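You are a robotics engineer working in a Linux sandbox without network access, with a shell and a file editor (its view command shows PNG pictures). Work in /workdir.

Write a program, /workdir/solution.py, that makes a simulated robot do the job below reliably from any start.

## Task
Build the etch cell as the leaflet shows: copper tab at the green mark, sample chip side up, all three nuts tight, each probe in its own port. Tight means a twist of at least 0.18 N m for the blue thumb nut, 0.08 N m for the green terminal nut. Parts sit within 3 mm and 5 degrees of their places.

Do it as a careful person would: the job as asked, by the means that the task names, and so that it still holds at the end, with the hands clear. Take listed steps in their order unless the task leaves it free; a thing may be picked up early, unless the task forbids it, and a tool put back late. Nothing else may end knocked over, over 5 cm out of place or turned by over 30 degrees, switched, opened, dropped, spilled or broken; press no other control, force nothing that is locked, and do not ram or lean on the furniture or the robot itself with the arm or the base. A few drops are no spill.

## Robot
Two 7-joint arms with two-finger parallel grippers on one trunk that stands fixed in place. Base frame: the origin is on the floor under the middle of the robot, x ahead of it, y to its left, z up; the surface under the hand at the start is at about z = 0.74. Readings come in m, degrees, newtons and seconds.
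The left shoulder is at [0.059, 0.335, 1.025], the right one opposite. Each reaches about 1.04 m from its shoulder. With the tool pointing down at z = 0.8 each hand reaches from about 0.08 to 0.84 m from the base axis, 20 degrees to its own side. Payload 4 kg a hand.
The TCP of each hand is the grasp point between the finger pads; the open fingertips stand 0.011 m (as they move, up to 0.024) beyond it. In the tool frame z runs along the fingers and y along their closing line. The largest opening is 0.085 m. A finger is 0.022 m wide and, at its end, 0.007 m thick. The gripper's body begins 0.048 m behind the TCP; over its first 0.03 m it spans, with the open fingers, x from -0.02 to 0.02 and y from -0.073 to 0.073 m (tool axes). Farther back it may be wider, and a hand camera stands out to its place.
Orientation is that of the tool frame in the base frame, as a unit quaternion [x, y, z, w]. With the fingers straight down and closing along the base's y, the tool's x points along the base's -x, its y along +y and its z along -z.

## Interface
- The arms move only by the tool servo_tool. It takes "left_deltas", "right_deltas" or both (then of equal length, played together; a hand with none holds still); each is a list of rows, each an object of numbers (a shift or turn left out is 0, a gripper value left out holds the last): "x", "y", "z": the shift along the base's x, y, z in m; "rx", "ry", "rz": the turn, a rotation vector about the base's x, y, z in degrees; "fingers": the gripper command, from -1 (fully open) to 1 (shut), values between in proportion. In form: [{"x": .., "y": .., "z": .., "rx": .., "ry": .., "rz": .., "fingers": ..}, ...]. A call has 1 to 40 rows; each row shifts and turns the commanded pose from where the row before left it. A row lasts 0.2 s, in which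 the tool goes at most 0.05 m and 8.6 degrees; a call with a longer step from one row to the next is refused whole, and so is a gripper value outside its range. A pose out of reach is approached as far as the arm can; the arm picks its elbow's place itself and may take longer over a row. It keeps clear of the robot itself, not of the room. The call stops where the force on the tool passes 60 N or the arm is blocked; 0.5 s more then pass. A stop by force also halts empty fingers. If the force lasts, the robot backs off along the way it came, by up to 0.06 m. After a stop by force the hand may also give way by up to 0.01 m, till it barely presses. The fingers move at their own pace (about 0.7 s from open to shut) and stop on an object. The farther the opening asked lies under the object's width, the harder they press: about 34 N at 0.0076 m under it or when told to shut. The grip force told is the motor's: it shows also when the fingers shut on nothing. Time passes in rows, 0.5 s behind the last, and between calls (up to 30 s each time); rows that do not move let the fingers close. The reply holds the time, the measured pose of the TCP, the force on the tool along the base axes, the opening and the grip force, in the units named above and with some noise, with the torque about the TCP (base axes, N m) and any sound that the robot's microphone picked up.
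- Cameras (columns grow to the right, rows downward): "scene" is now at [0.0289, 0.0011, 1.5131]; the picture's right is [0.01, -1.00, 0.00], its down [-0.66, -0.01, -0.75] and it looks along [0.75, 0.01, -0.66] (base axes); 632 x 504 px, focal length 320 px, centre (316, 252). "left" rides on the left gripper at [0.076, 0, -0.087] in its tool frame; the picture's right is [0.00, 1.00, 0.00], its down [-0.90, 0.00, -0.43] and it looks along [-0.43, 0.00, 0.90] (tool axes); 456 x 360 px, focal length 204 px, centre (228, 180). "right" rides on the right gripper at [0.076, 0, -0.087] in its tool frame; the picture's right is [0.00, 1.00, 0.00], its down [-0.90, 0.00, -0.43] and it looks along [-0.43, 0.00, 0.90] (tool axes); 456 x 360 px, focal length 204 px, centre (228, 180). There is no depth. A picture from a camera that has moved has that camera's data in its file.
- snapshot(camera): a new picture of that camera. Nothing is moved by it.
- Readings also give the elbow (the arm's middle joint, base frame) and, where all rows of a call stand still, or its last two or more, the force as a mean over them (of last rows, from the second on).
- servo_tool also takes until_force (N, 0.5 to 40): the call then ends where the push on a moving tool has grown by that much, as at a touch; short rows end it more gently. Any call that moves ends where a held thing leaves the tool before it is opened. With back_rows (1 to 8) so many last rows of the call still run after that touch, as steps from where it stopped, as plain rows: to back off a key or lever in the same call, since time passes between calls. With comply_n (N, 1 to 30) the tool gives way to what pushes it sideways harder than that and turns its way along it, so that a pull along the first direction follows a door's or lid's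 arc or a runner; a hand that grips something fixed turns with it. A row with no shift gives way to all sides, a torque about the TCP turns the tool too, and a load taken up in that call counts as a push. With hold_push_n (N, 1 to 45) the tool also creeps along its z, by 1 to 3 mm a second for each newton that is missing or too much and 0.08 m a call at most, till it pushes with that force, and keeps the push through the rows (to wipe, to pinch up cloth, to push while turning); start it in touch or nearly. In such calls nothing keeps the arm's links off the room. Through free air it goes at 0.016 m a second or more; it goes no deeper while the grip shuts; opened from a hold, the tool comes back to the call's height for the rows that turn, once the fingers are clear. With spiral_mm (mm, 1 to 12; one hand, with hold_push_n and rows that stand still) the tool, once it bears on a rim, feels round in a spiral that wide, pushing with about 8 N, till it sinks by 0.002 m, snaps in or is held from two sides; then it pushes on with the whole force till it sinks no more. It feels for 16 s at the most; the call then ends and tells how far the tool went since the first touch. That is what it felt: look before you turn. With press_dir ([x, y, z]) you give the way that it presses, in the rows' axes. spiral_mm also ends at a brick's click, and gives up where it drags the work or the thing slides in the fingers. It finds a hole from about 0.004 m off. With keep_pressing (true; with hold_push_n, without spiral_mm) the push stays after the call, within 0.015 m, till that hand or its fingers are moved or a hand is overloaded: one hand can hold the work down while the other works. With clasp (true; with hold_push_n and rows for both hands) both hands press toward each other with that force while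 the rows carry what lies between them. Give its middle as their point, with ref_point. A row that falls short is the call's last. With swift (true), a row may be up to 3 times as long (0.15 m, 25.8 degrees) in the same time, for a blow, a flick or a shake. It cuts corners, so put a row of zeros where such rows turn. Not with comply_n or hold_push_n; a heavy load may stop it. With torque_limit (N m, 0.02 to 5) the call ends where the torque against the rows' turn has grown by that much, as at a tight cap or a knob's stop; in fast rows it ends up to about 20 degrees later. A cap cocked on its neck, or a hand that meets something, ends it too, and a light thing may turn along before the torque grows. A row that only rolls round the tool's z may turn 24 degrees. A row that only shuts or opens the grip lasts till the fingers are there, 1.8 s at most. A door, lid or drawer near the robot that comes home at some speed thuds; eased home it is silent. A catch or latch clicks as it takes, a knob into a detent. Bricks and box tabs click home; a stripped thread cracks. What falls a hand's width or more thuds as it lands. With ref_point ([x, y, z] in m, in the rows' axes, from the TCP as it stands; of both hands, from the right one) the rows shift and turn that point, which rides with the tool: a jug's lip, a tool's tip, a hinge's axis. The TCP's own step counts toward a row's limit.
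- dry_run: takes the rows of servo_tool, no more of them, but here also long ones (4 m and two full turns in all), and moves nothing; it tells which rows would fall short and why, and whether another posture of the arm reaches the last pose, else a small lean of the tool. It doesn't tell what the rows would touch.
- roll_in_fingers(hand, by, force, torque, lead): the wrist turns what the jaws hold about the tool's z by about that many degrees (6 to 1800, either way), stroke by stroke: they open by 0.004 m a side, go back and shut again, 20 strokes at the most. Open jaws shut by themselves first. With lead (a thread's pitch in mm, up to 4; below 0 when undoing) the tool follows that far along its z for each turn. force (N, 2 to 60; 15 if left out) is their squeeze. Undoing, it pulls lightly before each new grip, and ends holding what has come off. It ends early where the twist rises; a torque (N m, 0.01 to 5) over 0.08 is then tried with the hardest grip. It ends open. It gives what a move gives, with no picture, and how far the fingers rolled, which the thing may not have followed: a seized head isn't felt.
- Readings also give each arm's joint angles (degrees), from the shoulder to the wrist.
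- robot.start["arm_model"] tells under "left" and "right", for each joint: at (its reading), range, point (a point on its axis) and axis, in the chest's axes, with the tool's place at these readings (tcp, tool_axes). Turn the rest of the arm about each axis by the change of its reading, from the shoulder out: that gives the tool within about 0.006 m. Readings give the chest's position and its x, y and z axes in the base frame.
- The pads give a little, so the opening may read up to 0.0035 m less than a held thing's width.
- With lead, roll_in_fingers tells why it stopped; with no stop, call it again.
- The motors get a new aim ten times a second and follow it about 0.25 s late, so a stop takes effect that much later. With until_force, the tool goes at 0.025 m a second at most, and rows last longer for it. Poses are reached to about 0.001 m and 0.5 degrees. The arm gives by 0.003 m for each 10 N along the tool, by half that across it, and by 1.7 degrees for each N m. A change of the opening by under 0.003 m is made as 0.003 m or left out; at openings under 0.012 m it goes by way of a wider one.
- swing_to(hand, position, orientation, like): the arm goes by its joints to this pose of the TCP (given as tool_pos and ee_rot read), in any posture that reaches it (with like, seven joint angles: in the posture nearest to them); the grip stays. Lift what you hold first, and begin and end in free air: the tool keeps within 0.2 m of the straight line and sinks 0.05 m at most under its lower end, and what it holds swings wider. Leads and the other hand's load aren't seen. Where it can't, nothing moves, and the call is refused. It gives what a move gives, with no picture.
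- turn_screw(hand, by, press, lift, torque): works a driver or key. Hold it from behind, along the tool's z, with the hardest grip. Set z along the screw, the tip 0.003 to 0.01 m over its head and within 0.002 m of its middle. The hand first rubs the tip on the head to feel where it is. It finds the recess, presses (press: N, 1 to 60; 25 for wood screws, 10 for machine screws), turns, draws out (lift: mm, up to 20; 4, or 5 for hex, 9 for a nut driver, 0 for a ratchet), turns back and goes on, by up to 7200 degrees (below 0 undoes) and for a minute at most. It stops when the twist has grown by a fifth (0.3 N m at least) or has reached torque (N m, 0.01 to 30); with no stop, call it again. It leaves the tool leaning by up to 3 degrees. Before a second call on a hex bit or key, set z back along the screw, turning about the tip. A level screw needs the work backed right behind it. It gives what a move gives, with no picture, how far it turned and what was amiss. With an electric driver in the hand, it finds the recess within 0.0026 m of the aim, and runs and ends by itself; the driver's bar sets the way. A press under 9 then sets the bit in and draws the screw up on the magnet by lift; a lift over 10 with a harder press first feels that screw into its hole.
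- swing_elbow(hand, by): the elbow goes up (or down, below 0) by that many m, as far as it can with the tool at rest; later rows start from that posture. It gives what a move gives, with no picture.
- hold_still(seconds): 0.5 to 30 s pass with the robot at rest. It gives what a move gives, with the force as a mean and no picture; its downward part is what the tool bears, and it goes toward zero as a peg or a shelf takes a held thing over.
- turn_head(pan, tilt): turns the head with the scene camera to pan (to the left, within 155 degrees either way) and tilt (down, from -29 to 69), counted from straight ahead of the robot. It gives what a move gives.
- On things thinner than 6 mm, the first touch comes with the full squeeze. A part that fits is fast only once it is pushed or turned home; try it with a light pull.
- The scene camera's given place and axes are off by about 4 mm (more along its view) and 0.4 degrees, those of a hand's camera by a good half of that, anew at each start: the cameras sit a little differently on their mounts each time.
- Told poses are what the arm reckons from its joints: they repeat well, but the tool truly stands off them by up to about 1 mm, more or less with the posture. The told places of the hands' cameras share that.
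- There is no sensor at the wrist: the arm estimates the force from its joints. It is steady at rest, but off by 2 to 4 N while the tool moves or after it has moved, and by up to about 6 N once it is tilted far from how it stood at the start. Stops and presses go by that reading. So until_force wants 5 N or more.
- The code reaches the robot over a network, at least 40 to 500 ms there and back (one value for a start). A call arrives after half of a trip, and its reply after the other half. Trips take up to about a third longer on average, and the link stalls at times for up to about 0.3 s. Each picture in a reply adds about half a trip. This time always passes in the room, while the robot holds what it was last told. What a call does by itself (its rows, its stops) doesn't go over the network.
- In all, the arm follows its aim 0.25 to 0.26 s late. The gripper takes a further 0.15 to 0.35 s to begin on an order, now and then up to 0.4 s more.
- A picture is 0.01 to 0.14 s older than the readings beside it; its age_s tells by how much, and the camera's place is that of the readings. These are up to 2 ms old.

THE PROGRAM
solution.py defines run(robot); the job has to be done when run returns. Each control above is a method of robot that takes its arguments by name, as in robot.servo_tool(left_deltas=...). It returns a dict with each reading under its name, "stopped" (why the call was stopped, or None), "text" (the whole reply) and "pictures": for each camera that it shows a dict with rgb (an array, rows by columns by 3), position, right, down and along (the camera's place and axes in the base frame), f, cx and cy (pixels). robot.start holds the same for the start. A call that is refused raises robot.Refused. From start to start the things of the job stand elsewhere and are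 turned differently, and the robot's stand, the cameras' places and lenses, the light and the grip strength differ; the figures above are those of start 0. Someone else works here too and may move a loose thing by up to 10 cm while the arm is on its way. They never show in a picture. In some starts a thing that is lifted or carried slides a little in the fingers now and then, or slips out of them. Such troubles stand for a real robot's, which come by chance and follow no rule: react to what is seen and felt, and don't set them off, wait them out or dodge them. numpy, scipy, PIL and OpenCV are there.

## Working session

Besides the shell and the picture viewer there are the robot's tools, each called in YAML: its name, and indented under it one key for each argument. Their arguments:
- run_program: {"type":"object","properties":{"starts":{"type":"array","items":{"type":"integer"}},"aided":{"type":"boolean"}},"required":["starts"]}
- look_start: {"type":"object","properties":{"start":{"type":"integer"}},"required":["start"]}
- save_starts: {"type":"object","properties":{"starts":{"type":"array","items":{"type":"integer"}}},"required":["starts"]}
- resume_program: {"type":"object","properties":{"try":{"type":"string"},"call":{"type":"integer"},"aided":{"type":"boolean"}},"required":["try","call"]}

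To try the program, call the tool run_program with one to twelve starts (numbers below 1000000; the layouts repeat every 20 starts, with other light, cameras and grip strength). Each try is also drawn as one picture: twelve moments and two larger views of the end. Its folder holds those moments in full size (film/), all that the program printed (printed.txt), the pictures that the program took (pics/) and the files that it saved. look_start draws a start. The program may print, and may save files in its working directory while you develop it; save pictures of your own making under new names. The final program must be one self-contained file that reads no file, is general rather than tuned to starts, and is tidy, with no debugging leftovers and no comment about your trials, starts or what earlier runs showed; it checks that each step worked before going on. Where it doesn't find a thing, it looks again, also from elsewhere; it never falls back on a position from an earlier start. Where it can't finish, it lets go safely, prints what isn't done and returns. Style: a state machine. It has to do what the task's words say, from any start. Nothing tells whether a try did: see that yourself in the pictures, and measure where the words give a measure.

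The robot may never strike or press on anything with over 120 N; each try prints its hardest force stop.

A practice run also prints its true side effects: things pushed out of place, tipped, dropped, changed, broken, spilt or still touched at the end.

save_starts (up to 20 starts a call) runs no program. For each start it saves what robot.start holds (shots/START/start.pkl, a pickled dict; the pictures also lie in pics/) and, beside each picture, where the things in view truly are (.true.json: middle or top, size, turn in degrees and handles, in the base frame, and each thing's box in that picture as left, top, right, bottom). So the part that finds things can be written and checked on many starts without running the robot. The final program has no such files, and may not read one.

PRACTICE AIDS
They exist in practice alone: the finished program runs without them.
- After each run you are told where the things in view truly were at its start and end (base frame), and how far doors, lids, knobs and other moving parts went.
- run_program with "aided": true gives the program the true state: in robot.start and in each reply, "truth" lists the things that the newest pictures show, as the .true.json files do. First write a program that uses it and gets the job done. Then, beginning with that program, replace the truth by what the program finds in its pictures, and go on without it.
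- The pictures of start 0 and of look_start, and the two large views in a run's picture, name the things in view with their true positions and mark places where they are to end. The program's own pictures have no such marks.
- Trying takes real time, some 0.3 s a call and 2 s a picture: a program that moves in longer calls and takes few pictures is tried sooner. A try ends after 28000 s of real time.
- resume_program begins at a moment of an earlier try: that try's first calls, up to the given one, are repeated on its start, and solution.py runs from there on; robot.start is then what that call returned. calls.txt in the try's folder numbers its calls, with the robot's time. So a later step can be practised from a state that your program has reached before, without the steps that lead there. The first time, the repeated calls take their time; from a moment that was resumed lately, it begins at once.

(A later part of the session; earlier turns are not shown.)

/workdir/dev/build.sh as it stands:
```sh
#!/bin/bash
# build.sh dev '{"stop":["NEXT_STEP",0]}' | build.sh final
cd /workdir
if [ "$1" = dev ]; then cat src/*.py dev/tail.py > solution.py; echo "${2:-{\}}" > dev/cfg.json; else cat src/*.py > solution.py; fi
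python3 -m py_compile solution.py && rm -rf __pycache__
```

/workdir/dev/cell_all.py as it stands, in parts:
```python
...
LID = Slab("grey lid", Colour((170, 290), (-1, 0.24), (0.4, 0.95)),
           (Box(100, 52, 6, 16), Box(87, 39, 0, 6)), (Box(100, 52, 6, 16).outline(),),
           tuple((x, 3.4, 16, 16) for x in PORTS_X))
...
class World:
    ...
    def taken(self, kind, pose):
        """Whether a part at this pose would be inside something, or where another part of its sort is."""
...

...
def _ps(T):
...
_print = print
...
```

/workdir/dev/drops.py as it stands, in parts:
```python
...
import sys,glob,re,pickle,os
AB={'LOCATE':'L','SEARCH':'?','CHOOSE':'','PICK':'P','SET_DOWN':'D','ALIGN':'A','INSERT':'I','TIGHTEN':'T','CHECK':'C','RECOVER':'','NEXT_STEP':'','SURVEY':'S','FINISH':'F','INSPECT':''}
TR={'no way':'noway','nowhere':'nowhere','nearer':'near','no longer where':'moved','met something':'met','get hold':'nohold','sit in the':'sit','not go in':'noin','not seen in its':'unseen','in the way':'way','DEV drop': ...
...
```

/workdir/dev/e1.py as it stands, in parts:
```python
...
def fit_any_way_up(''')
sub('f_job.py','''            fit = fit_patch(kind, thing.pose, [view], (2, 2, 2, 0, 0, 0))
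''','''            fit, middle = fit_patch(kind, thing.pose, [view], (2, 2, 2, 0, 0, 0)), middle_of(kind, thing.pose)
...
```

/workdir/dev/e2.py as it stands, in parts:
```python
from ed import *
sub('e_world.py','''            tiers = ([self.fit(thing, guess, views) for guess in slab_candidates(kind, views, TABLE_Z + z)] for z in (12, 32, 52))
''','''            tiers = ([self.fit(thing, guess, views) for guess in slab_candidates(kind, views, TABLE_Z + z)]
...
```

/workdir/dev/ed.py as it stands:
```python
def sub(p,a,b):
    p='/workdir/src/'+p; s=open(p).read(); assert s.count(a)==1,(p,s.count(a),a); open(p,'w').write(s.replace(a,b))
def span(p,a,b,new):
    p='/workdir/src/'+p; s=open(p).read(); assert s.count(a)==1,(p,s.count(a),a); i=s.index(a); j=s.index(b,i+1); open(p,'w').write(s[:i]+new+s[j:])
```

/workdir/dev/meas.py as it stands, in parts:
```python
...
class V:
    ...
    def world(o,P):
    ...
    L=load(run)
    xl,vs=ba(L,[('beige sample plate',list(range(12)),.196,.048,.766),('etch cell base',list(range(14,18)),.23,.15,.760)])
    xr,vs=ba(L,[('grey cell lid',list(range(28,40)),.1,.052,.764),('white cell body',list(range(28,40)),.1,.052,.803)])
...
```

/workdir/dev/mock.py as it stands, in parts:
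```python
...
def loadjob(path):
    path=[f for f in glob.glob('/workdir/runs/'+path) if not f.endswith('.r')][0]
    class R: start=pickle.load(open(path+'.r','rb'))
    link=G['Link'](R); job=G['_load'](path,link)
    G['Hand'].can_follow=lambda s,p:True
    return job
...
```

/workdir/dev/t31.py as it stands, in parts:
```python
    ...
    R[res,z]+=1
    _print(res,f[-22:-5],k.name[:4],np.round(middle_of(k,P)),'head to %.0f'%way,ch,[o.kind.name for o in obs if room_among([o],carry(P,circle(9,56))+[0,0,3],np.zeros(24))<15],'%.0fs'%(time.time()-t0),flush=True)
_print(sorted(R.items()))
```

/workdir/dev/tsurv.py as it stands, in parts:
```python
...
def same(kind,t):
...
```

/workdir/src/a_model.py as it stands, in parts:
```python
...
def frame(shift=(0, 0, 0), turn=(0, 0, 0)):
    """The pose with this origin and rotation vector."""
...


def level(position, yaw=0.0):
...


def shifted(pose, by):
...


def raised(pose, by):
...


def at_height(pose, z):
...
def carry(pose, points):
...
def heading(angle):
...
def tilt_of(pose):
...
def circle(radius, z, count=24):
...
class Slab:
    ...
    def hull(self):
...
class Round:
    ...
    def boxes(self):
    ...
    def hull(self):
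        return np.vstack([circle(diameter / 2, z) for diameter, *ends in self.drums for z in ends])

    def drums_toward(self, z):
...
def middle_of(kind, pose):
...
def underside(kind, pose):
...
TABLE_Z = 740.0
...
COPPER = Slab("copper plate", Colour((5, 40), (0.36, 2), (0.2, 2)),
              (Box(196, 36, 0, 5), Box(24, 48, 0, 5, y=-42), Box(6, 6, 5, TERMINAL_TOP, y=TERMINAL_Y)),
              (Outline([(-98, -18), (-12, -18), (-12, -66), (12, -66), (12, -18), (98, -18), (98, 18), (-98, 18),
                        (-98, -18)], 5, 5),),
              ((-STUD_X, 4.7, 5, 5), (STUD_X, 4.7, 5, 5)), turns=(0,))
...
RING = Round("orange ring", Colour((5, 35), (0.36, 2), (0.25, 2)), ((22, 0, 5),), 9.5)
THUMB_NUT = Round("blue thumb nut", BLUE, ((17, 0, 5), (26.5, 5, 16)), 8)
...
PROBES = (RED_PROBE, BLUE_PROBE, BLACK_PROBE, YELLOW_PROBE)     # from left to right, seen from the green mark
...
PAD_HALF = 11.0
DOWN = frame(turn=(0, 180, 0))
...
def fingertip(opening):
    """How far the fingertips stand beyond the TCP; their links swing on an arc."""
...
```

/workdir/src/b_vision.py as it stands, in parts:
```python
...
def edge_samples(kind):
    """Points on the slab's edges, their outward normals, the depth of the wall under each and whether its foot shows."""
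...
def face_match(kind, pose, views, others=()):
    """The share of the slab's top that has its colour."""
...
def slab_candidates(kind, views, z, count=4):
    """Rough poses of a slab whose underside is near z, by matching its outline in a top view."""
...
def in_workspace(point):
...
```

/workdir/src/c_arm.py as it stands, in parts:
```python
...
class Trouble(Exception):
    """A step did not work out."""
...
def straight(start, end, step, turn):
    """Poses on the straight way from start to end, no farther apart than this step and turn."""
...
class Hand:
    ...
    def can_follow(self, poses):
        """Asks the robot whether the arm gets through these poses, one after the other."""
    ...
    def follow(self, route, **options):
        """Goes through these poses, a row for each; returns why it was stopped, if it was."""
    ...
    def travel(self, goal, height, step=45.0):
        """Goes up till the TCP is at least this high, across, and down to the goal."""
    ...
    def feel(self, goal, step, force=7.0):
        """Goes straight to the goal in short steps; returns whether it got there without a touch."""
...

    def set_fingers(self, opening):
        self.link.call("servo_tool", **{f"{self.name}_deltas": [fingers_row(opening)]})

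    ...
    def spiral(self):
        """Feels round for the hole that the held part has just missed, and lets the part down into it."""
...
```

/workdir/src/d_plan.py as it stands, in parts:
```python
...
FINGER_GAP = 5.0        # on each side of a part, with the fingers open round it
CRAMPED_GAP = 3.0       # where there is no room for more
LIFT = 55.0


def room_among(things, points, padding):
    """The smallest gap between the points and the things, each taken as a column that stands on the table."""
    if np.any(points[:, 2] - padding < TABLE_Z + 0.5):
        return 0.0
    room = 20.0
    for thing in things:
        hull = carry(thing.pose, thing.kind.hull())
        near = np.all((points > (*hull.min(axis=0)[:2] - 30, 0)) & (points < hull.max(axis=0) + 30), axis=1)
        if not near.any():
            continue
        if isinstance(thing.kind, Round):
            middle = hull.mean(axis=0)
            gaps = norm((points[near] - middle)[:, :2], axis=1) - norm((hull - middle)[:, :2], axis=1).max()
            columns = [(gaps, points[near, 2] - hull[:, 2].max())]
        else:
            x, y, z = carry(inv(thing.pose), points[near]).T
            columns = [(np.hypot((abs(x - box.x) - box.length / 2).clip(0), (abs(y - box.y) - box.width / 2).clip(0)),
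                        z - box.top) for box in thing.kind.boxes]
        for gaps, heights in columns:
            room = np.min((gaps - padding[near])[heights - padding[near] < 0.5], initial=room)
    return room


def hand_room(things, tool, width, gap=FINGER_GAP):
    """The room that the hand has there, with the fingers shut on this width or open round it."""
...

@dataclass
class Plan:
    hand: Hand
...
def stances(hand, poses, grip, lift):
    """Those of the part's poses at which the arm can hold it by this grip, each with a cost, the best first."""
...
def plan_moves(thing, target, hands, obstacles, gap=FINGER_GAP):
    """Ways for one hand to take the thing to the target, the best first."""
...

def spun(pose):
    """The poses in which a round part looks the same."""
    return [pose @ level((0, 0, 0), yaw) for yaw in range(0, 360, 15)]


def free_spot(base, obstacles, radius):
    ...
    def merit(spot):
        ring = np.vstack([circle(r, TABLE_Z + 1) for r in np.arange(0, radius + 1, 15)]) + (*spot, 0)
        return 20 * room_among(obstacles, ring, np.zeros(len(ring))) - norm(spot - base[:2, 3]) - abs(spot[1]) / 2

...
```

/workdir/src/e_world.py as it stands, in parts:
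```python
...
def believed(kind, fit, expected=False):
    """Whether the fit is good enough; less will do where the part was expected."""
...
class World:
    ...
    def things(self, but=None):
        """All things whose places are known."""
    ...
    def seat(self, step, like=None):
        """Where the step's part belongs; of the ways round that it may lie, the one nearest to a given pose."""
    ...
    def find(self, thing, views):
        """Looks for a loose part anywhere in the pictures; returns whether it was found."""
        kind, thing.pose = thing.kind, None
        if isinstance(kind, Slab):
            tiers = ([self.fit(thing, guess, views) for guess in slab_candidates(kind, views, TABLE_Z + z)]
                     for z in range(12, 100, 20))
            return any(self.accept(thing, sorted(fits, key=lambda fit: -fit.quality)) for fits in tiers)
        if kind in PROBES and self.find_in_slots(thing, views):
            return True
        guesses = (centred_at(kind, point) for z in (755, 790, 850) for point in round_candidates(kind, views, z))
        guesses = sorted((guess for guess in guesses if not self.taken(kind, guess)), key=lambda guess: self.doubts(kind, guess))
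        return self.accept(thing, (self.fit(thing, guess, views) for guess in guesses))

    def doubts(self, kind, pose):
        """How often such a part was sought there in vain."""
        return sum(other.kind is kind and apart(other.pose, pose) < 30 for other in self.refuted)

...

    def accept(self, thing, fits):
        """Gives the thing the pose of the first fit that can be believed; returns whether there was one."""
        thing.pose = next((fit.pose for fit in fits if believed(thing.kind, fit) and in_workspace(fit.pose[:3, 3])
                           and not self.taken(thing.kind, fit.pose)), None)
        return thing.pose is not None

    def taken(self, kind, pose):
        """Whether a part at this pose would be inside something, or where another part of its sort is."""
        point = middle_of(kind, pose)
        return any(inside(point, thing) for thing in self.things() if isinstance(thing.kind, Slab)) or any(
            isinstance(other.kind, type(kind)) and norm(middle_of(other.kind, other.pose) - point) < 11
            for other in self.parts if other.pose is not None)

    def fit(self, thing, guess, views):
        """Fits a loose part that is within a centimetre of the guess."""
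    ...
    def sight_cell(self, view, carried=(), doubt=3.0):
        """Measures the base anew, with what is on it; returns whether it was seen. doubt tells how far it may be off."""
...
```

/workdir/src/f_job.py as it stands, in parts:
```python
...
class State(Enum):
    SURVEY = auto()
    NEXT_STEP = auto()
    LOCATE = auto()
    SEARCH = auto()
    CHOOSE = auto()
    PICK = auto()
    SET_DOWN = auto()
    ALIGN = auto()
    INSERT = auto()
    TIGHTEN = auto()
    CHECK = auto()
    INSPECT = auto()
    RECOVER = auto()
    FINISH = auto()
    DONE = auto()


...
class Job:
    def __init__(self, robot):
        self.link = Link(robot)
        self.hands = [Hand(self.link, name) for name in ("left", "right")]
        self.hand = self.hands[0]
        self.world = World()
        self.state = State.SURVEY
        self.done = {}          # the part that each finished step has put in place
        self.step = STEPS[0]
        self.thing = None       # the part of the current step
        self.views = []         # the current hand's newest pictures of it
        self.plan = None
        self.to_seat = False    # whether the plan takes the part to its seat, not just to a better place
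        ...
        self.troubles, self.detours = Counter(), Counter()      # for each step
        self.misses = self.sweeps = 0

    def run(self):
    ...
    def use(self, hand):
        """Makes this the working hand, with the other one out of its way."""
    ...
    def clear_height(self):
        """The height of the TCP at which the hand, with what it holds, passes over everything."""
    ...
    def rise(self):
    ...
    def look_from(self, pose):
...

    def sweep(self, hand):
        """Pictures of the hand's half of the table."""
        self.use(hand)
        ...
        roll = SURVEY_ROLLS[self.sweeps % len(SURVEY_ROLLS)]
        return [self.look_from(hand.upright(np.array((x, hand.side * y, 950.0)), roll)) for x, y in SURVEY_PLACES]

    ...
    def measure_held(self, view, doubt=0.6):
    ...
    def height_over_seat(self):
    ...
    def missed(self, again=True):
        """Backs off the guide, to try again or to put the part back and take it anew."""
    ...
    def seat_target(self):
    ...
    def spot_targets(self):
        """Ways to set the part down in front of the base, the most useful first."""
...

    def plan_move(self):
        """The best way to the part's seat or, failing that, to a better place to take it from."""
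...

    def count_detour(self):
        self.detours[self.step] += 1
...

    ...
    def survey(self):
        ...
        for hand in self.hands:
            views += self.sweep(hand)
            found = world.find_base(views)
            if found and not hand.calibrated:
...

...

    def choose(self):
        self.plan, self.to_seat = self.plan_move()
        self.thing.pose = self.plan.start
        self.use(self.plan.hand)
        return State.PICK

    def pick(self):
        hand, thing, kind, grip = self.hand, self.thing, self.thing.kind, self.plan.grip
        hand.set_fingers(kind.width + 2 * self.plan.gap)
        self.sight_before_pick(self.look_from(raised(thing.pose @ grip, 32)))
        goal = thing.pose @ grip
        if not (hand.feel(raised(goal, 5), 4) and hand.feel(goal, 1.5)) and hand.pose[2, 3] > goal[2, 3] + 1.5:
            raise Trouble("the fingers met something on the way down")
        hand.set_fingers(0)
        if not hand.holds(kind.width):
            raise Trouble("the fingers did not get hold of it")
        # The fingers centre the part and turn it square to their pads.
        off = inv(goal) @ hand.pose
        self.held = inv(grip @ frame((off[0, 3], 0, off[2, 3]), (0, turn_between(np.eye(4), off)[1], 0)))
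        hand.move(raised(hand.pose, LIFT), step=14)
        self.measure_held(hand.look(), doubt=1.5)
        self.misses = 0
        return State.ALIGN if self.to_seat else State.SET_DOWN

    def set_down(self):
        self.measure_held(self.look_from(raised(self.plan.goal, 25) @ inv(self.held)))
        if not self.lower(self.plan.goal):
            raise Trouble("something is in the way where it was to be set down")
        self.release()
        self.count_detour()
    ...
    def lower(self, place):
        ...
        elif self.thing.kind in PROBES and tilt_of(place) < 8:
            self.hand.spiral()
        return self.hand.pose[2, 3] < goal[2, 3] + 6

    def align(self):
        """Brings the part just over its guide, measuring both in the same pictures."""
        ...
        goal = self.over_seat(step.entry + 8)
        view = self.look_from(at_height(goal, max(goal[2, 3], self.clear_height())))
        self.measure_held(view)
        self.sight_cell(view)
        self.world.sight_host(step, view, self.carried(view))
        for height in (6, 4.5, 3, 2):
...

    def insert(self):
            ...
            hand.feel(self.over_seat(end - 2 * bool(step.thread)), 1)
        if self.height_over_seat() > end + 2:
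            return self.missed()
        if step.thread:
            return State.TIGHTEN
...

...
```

```bash
cd /workdir/dev; cat > e3.py <<'E'
from ed import *
span('e_world.py','''            tiers = (''','''        if kind in PROBES and self.find_in''','''            fits = []
            for z in range(12, 100, 20):
                fits += [self.fit(thing, guess, views) for guess in slab_candidates(kind, views, TABLE_Z + z)]
                thing.pose = None
                fits.sort(key=lambda fit: (self.doubts(kind, fit.pose), -fit.quality))
                if self.accept(thing, fits) and fits[0].quality > 0.85:
                    break
            return thing.pose is not None
''')
sub('a_model.py','''        return np.vstack([circle(diameter / 2, z) for diameter, *ends in self.drums for z in ends])
''','''        return np.vstack([circle(diameter / 2, z) for diameter, bottom, top in self.drums
                          for z in np.linspace(bottom, top, int((top - bottom) / 12) + 2)])
''')
sub('d_plan.py','''def room_among(things, points, padding):
    """The smallest gap between the points and the things, each taken as a column that stands on the table."""
''','''def room_among(things, points, padding=0.0):
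    """The smallest gap between the points and the things, each taken as a column that stands on the table."""
    padding = np.broadcast_to(padding, len(points))
''')
sub('d_plan.py','room_among(obstacles, ring, np.zeros(len(ring)))','room_among(obstacles, ring)')
sub('d_plan.py','''@dataclass
class Plan:''','''def part_room(things, kind, pose):
    """The room round a part that rests at this pose."""
    points = carry(pose, kind.hull() if isinstance(kind, Round) else edge_samples(kind)[0])
    points[:, 2] = points[:, 2].clip(min=underside(kind, pose) + 2)
    return room_among(things, points)


@dataclass
class Plan:''')
sub('d_plan.py','''def spun(pose):''','''def plan_drags(thing, hands, obstacles):
    """Ways to draw the thing out of a tight place under the shut fingertips: a hand, its pose on the thing and the shift."""
    kind, pose = thing.kind, thing.pose
    if isinstance(kind, Round):
        top = carry(pose, [circle(kind.width / 2, z) for z in (kind.low, kind.high)])[..., 2].max()
        spots = [(*middle_of(kind, pose)[:2], top)]
    else:
        spots = carry(pose, [(x, 0, kind.boxes[0].top) for x in (-24, 24)])
    places = [place for spot in spots for place in spun(level(spot))]
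    options = []
    for pitch, roll, x, y in product(range(-30, 31, 15), range(-30, 31, 15), (-8, 0, 8), (-5, 0, 5)):
        grip = DOWN @ frame(turn=(roll, pitch, 0)) @ frame((-x, -y, -fingertip(0)))
        corners = carry(grip, list(product((-PAD_HALF, PAD_HALF), (-7, 7), (fingertip(0),))))
        if corners[:, 2].min() > -1.6:      # the point x, y of the fingertips is all but their lowest
            options += [(cost + np.hypot(x, y) / 8, hand, place @ grip)
                        for hand in hands for cost, place in stances(hand, places, grip, LIFT)]
    options.sort(key=lambda option: option[0])
    shifts = sorted((DRAG * heading(way) for way in range(0, 360, 15)),
                    key=lambda shift: -sum(part_room(obstacles, kind, shifted(pose, share * shift)) for share in (0.25, 0.5, 1)))
    for shift, (_, hand, tool) in product(shifts[:3], options):
        if all(hand_room(obstacles, shifted(tool, share * shift), 0, 0) > 1 for share in (0, 0.5, 1)):
            yield hand, tool, shift


def spun(pose):''')
sub('d_plan.py','''LIFT = 55.0
''','''LIFT = 55.0
DRAG = 20.0
''')
sub('f_job.py','''    PICK = auto()
''','''    DRAG = auto()
    PICK = auto()
''')
sub('f_job.py','''        self.misses = self.sweeps = 0
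''','''        self.fumbles = 0        # picks in a row that did not get hold of the part
        self.misses = 0         # tries to feed the held part onto its guide
        self.sweeps = 0
''')
sub('f_job.py','''    def sweep(self, hand):''','''    def sweep(self, hand, nearer=0):''')
sub('f_job.py','np.array((x, hand.side * y, 950.0))','np.array((x - nearer, hand.side * y, 950.0))')
sub('f_job.py','''            views += self.sweep(hand)
            if self.world.find(''','''            views += self.sweep(hand, nearer=130 * (self.sweeps % 2))
            if self.world.find(''')
span('f_job.py','    def plan_move(self):','    def count_detour','''    def can_go_straight(self):
        """Whether the part lies so that its pose in the fingers will be known well enough for its seat."""
        kind, pose = self.thing.kind, self.thing.pose
        if kind in PROBES and abs(tilt_of(pose) - 90) < 0.1:
            return part_room(self.world.things(but=self.thing), kind, pose) > 3     # so it rests on nothing else
        return tilt_of(pose) < 8 or kind is COPPER

    def plan_move(self):
        """Finds the best way to the part's seat or, failing that, to a better place; returns whether there is one."""
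        direct = [self.seat_target()] * self.can_go_straight()
        hands = sorted(self.hands, key=lambda hand: hand is not self.hand)
        for gap, target, hand in product((FINGER_GAP, CRAMPED_GAP), direct + self.spot_targets(), hands):
            for plan in islice(plan_moves(self.thing, target, [hand], self.world.things(but=self.thing), gap), 12):
                self.use(hand)
                take, leave = plan.start @ plan.grip, plan.goal @ plan.grip
                if hand.can_follow([take, raised(take, LIFT), raised(leave, target.entry + 15), leave]):
                    self.plan, self.to_seat, self.thing.pose = plan, target in direct, plan.start
                    return True
        return False

''')
span('f_job.py','    def choose(self):','    def pick(self):','''    def choose(self):
        upright_probe = self.thing.kind in PROBES and tilt_of(self.thing.pose) < 45
        if (self.fumbles < 2 or upright_probe) and self.plan_move():
            return State.PICK
        if upright_probe:
            raise Trouble("no way was found to take it")
        return State.DRAG

    def drag(self):
        """Draws a part that the fingers can't get round into the open, under their tips."""
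        self.fumbles = 0
        for hand, tool, shift in islice(plan_drags(self.thing, self.hands, self.world.things(but=self.thing)), 20):
            self.use(hand)
            if hand.can_follow([raised(tool, LIFT), tool, shifted(tool, shift)]):
                break
        else:
            raise Trouble("no way was found to take it")
        hand.set_fingers(0)
        hand.travel(raised(tool, 25), self.clear_height())
        if not hand.feel(raised(tool, 5), 4):
            raise Trouble("the fingers met something on the way down")
        hand.feel(raised(tool, -5), 1, force=5)
        hand.drag(shift)
        self.thing.pose = shifted(self.thing.pose, 0.7 * shift)
        self.rise()
        self.count_detour()
        return State.LOCATE

''')
sub('f_job.py','''        goal = thing.pose @ grip
        if not (hand.feel''','''        goal = thing.pose @ grip
        self.fumbles += 1
        if not (hand.feel''')
sub('f_job.py','''        # The fingers centre the part''','''        self.fumbles = self.misses = 0
        # The fingers centre the part''')
sub('f_job.py','''doubt=1.5)
        self.misses = 0
''','''doubt=1.5)
''')
sub('c_arm.py','''    def set_fingers(self, opening):''','''    def drag(self, shift):
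        """Presses a little on what the fingertips touch, and moves sideways."""
        start = self.pose
        self.follow([start, *straight(raised(start, -1.5), shifted(raised(start, -2), shift), 2, 2)], until_force=20)

    def set_fingers(self, opening):''')
sub('f_job.py','''        view = self.look_from(at_height(goal, max(goal[2, 3], self.clear_height())))
        self.measure_held(view)
        self.sight_cell(view)
''','''        goal, base = at_height(goal, max(goal[2, 3], self.clear_height())), self.world.base.pose
        if step.kind in (RING, THUMB_NUT) and (inv(base) @ hand.pose)[0, 3] * step.seat[0] < 0:
            # A small part goes to the far stud in front of the open body, not over it.
            hand.travel(shifted(goal, base[:3, :3] @ (-step.seat[0], -120, 0)), self.clear_height(), step=28.0)
        view = self.look_from(goal)
        self.measure_held(view)
        if tilt_of(view.tool @ DOWN) < 35:      # else the camera may look past the base
            self.sight_cell(view)
''')
sub('f_job.py','''            hand.spiral()
            if self.height_over_seat() > 2:
                return self.missed()
''','''            hand.spiral()
            if self.height_over_seat() > first:
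                return self.missed()
''')
sub('f_job.py','''        if self.height_over_seat() > end + 2:
            return self.missed()
''','''        if self.height_over_seat() > end + 2 and step.kind not in PROBES:      # a probe that binds slides home once let go
            return self.missed()
''')
E
python3 e3.py; sed -i "s/AB={'LOCATE'/AB={'DRAG':'G','LOCATE'/" drops.py; sed -i "s/    G\['Hand'\].can_follow=lambda s,p:True/    G['Hand'].can_follow=lambda s,p:True; G['Job'].use=lambda s,h:setattr(s,'hand',h); job.fumbles=getattr(job,'fumbles',0)/" mock.py
cat > t38.py <<'E'
import mock,glob,time
for s,c in ((121,565),(123,379),(127,789),(131,1211),(131,860),(133,351),(133,990),(134,296),(137,1137),(133,838),(137,931)):
    job=loadjob('024_start%d/states/%04d_CHOOSE'%(s,c)); th=job.thing; k=th.kind; W=job.world; t0=time.time(); out=''
    for i in range(4):
        if job.plan_move(): pl=job.plan; out+=' plan %s %s tilt %d/%d'%(pl.hand.name,'seat' if job.to_seat else 'spot',tilt_of(pl.start@pl.grip@DOWN),tilt_of(pl.goal@pl.grip@DOWN)); break
        d=next(plan_drags(th,job.hands,W.things(but=th)),None)
        if d is None: out+=' NO DRAG'; break
        out+=' drag %s tilt %d by %s;'%(d[0].name,tilt_of(d[1]@DOWN),d[2][:2].round())
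        th.pose=shifted(th.pose,d[2]*(0.5 if k in PROBES else 1))
    _print(s,c,k.name,out,'%.0fs'%(time.time()-t0),flush=True)
job=loadjob('024_start136/states/0829_SEARCH'); _print(job.world.find(job.thing,job.views),_ps(job.thing.pose))
E
python3 t38.py
```

```text
121 565 blue thumb nut  drag right tilt 0 by [-10. -17.]; plan right spot tilt 32/39 16sTraceback (most recent call last):
  File "/workdir/dev/t38.py", line 5, in <module>
    if job.plan_move(): pl=job.plan; out+=' plan %s %s tilt %d/%d'%(pl.hand.name,'seat' if job.to_seat else 'spot',tilt_of(pl.start@pl.grip@DOWN),tilt_of(pl.goal@pl.grip@DOWN)); break
       ~~~~~~~~~~~~~^^
  File "/workdir/dev/cell_all.py", line 1899, in plan_move
    direct = [self.seat_target()] * self.can_go_straight()
             ~~~~~~~~~~~~~~~~~~~~~^~~~~~~~~~~~~~~~~~~~~~~~
TypeError: can't multiply sequence by non-int of type 'numpy.bool'
```

```bash
cd /workdir/dev; python3 - <<'E'
from ed import *
sub('f_job.py','direct = [self.seat_target()] * self.can_go_straight()','direct = [self.seat_target()] if self.can_go_straight() else []')
E
python3 t38.py
```

```text
121 565 blue thumb nut  drag right tilt 0 by [-10. -17.]; plan right spot tilt 32/39 16s
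123 379 orange ring  drag left tilt 0 by [14. 14.]; plan left seat tilt 0/0 12s
127 789 yellow probe  drag left tilt 29 by [-20.   0.]; drag right tilt 29 by [-20.   0.]; plan left spot tilt 40/39 3s
131 1211 blue probe  drag left tilt 14 by [20.  0.]; drag left tilt 14 by [20.  0.]; plan left seat tilt 40/50 6s
131 860 yellow probe  drag right tilt 21 by [-19.   5.]; plan right spot tilt 14/4 2s
133 351 orange ring  drag right tilt 29 by [-17. -10.]; plan left seat tilt 0/0 19s
133 990 black probe  drag right tilt 21 by [-20.   0.]; plan left seat tilt 45/45 2s
134 296 black seal plate  drag right tilt 0 by [20.  0.]; plan right seat tilt 0/0 4s
137 1137 blue probe  drag right tilt 14 by [ 14. -14.]; drag right tilt 15 by [ 10. -17.]; drag right tilt 15 by [ 10. -17.]; drag right tilt 21 by [  5. -19.]; 6s
133 838 yellow probe  plan right seat tilt 35/55 3s
137 931 black probe  plan right spot tilt 5/4 1s
True [829.4 78.2 752.7 y86.5 t4.7]
```

```bash
cd /workdir/dev; cat > t39.py <<'E'
import mock,glob,time
job=loadjob('024_start136/states/0829_SEARCH'); th=job.thing; W=job.world
for z in (72,92):
  for g in slab_candidates(LID,job.views,TABLE_Z+z):
    f=W.fit(th,g,job.views); _print(z,_ps(g),_ps(f.pose),'%.2f'%f.quality,W.taken(LID,f.pose))
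f=W.fit(th,level((649,-49,834),92),job.views); _print(_ps(f.pose),f.quality,face_match(LID,f.pose,job.views))
E
python3 t39.py
```

```text
72 [646.0 -80.0 812.0 y92.0 t0.0] [647.0 -80.2 811.8 y91.5 t2.3] 0.49 False
72 [646.0 -52.0 812.0 y96.0 t0.0] [646.0 -52.0 812.0 y96.0 t0.0] 0.00 True
72 [638.0 -28.0 812.0 y76.0 t0.0] [643.9 -28.0 827.4 y83.5 t7.4] 0.35 False
72 [670.0 -56.0 812.0 y104.0 t0.0] [667.2 -56.8 816.7 y107.7 t30.7] 0.38 True
92 [650.0 -52.0 832.0 y92.0 t0.0] [648.5 -49.6 834.0 y91.5 t4.4] 0.93 False
92 [646.0 -24.0 832.0 y88.0 t0.0] [647.8 -26.6 832.1 y91.4 t4.0] 0.62 False
92 [650.0 16.0 832.0 y84.0 t0.0] [649.8 17.8 834.9 y88.5 t4.0] 0.33 False
92 [678.0 -76.0 832.0 y12.0 t0.0] [675.2 -70.6 837.0 y0.9 t4.5] 0.31 False
[648.5 -49.6 834.0 y91.5 t4.4] 0.9338842975206612 0.9813089370727539
```

```bash
cd /workdir/dev; cat > e4.py <<'E'
from ed import *
span('e_world.py','''            fits = []
            for z in range''','''        if kind in PROBES and self.find_in''','''            return self.find_slab(thing, views)
''')
sub('e_world.py','''    def doubts(self''','''    def find_slab(self, thing, views):
        """Looks for a slab on the table and the trays first, then higher up on the cell."""
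        def merit(fit):
            return fit.quality - 0.1 * self.doubts(thing.kind, fit.pose)

        fits = []
        for z in range(12, 100, 20):
            tier = [self.fit(thing, guess, views) for guess in slab_candidates(thing.kind, views, TABLE_Z + z)]
            fits += [fit for fit in tier if self.plausible(thing.kind, fit)]
            if any(merit(fit) > 0.83 for fit in fits):
                break
        return self.accept(thing, sorted(fits, key=merit, reverse=True))

    def doubts(self''')
span('e_world.py','    def accept(self','    def taken(','''    def accept(self, thing, fits):
        """Gives the thing the pose of the first plausible fit; returns whether there was one."""
        thing.pose = next((fit.pose for fit in fits if self.plausible(thing.kind, fit)), None)
        return thing.pose is not None

    def plausible(self, kind, fit):
        return believed(kind, fit) and in_workspace(fit.pose[:3, 3]) and not self.taken(kind, fit.pose)

''')
sub('d_plan.py','''def spun(pose):
    """The poses in which a round part looks the same."""
    return [pose @ level((0, 0, 0), yaw) for yaw in range(0, 360, 15)]''','''def spun(pose):
    """The poses in which a round part looks the same; in finer steps if it lies, for the hand then leans by them."""
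    return [pose @ level((0, 0, 0), yaw) for yaw in np.arange(0, 360, 7.5 if abs(pose[2, 2]) < 0.5 else 15)]''')
s=open('t31.py').read()
s=s.replace('''    for i in range(4):
        try: pl,seat=job.plan_move()
        except Trouble: break
''','''    for i in range(6):
        if not job.plan_move():
            d=next(plan_drags(th,job.hands,obs),None)
            if d is None: break
            ch+=' G'; th.pose=shifted(th.pose,d[2]*.6); continue
        pl,seat=job.plan,job.to_seat
''').replace("    _print(res,f","    if res=='NO' or i>2: _print(res,f")
open('t31.py','w').write(s)
E
python3 e4.py; python3 t38.py | tail -4; (timeout 560 python3 t31.py 0 3 > /tmp/a0 2>&1 &  timeout 560 python3 t31.py 1 3 > /tmp/a1 2>&1; wait); cat /tmp/a0 /tmp/a1 | cut -c1-200
```

```text
137 1137 blue probe  drag right tilt 14 by [ 14. -14.]; drag right tilt 15 by [ 10. -17.]; drag right tilt 15 by [ 10. -17.]; drag right tilt 21 by [  5. -19.]; 8s
133 838 yellow probe  plan right seat tilt 35/55 5s
137 931 black probe  plan right spot tilt 8/4 1s
True [648.5 -49.6 834.0 y91.5 t4.4]
Still running in the background as job /tmp/bash_jobs.1000/03249853aaf3 (pid 10443).
```

```bash
cat /tmp/a0 /tmp/a1 | cut -c1-200
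```

```text
NO art62/states/0695 yell [ 815. -241.  747.] head to 86  G G G G G r15/0 [] 14s
ok3 art66/states/0928 blue [ 719. -104.  767.] head to 87  G G r50/49 r25/64 ['grey lid'] 130s
ok3 art66/states/0880 blac [714. -63. 767.] head to 273  G G l45/44 l30/59 ['beige sample plate', 'black seal plate', 'white cell body', 'grey lid'] 139s
[(('ok0', 740), 4), (('ok0', 748), 18), (('ok0', 760), 2), (('ok1', 740), 2), (('ok1', 748), 16), (('ok1', 760), 1), (('ok2', 740), 2), (('ok2', 748), 2), (('ok3', 760), 1)]
```

```bash
cd /workdir/dev; cat > e5.py <<'E'
from ed import *
sub('d_plan.py','''def plan_drags(thing, hands, obstacles):
    """Ways to draw the thing out of a tight place under the shut fingertips: a hand, its pose on the thing and the shift."""
''','''def drag_shifts(thing, obstacles, enough):
    """Short shifts of the thing, the best first: away from other things till it has enough room, then toward the robot."""
    def merit(shift):
        rooms = [part_room(obstacles, thing.kind, shifted(thing.pose, share * shift)) for share in (0.25, 0.5, 1)]
        return np.minimum(rooms, enough).sum() - 0.2 * norm((thing.pose[:3, 3] + shift)[:2] - (450, 0))

    return sorted((DRAG * heading(way) for way in range(0, 360, 15)), key=merit, reverse=True)


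def plan_drags(thing, shifts, hands, obstacles):
    """Ways to draw the thing along under the shut fingertips: a hand, its pose on the thing, and one of the shifts."""
''')
span('d_plan.py','    shifts = sorted((DRAG','    for shift, (_, hand, tool)','')
sub('d_plan.py','product(shifts[:3], options)','product(shifts, options)')
sub('f_job.py','''        self.fumbles = 0
        for hand, tool, shift in islice(plan_drags(self.thing, self.hands, self.world.things(but=self.thing)), 20):
''','''        obstacles = self.world.things(but=self.thing)
        shifts = drag_shifts(self.thing, obstacles, 20 if self.drags < 2 else 6)[:3]
        self.fumbles, self.drags = 0, self.drags + 1
        for hand, tool, shift in islice(plan_drags(self.thing, shifts, self.hands, obstacles), 20):
''')
sub('f_job.py','''        self.misses = 0         # tries''','''        self.drags = 0          # since a part was last taken
        self.misses = 0         # tries''')
sub('f_job.py','self.fumbles = self.misses = 0','self.fumbles = self.drags = self.misses = 0')
for f in ('t31.py','t38.py'):
    s=open(f).read().replace('plan_drags(th,job.hands,','plan_drags(th,drag_shifts(th,W.things(but=th),20 if i<2 else 6)[:3],job.hands,').replace('range(4)','range(12)').replace('range(6)','range(12)').replace('0.5 if k in PROBES','0.5+.5*abs(d[2]@th.pose[:3,2])/20 if k in PROBES'); open(f,'w').write(s)
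E
python3 e5.py; python3 t38.py | cut -c1-420
```

```text
121 565 blue thumb nut  drag right tilt 0 by [-14.  14.]; plan right spot tilt 28/64 52s
123 379 orange ring  drag left tilt 0 by [14. 14.]; plan left seat tilt 0/0 14s
127 789 yellow probe  drag left tilt 29 by [-20.   0.]; plan left spot tilt 31/29 3s
131 1211 blue probe  drag left tilt 14 by [20.  0.]; plan left seat tilt 31/60 5s
131 860 yellow probe  drag right tilt 21 by [-19.   5.]; plan right spot tilt 16/14 3s
133 351 orange ring  drag right tilt 29 by [-17. -10.]; plan left seat tilt 0/0 19s
133 990 black probe  plan left seat tilt 45/45 1s
134 296 black seal plate  drag right tilt 0 by [20.  0.]; plan right seat tilt 0/0 4s
137 1137 blue probe  drag right tilt 14 by [14. 14.]; drag right tilt 14 by [  5. -19.]; drag right tilt 15 by [-10.  17.]; drag right tilt 14 by [ 0. 20.]; drag right tilt 14 by [ 0. 20.]; drag right tilt 21 by [ 0. 20.]; drag right tilt 21 by [ 0. 20.]; drag right tilt 21 by [ 0. 20.]; plan right spot tilt 15/4 18s
133 838 yellow probe  plan right seat tilt 35/55 5s
137 931 black probe  plan right spot tilt 8/4 1s
True [648.5 -49.6 834.0 y91.5 t4.4]
```

```bash
cd /workdir/dev; ./build.sh dev '{"patch":"/workdir/dev/p7.py","troubles":5}'
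```

```text
(no output)
```

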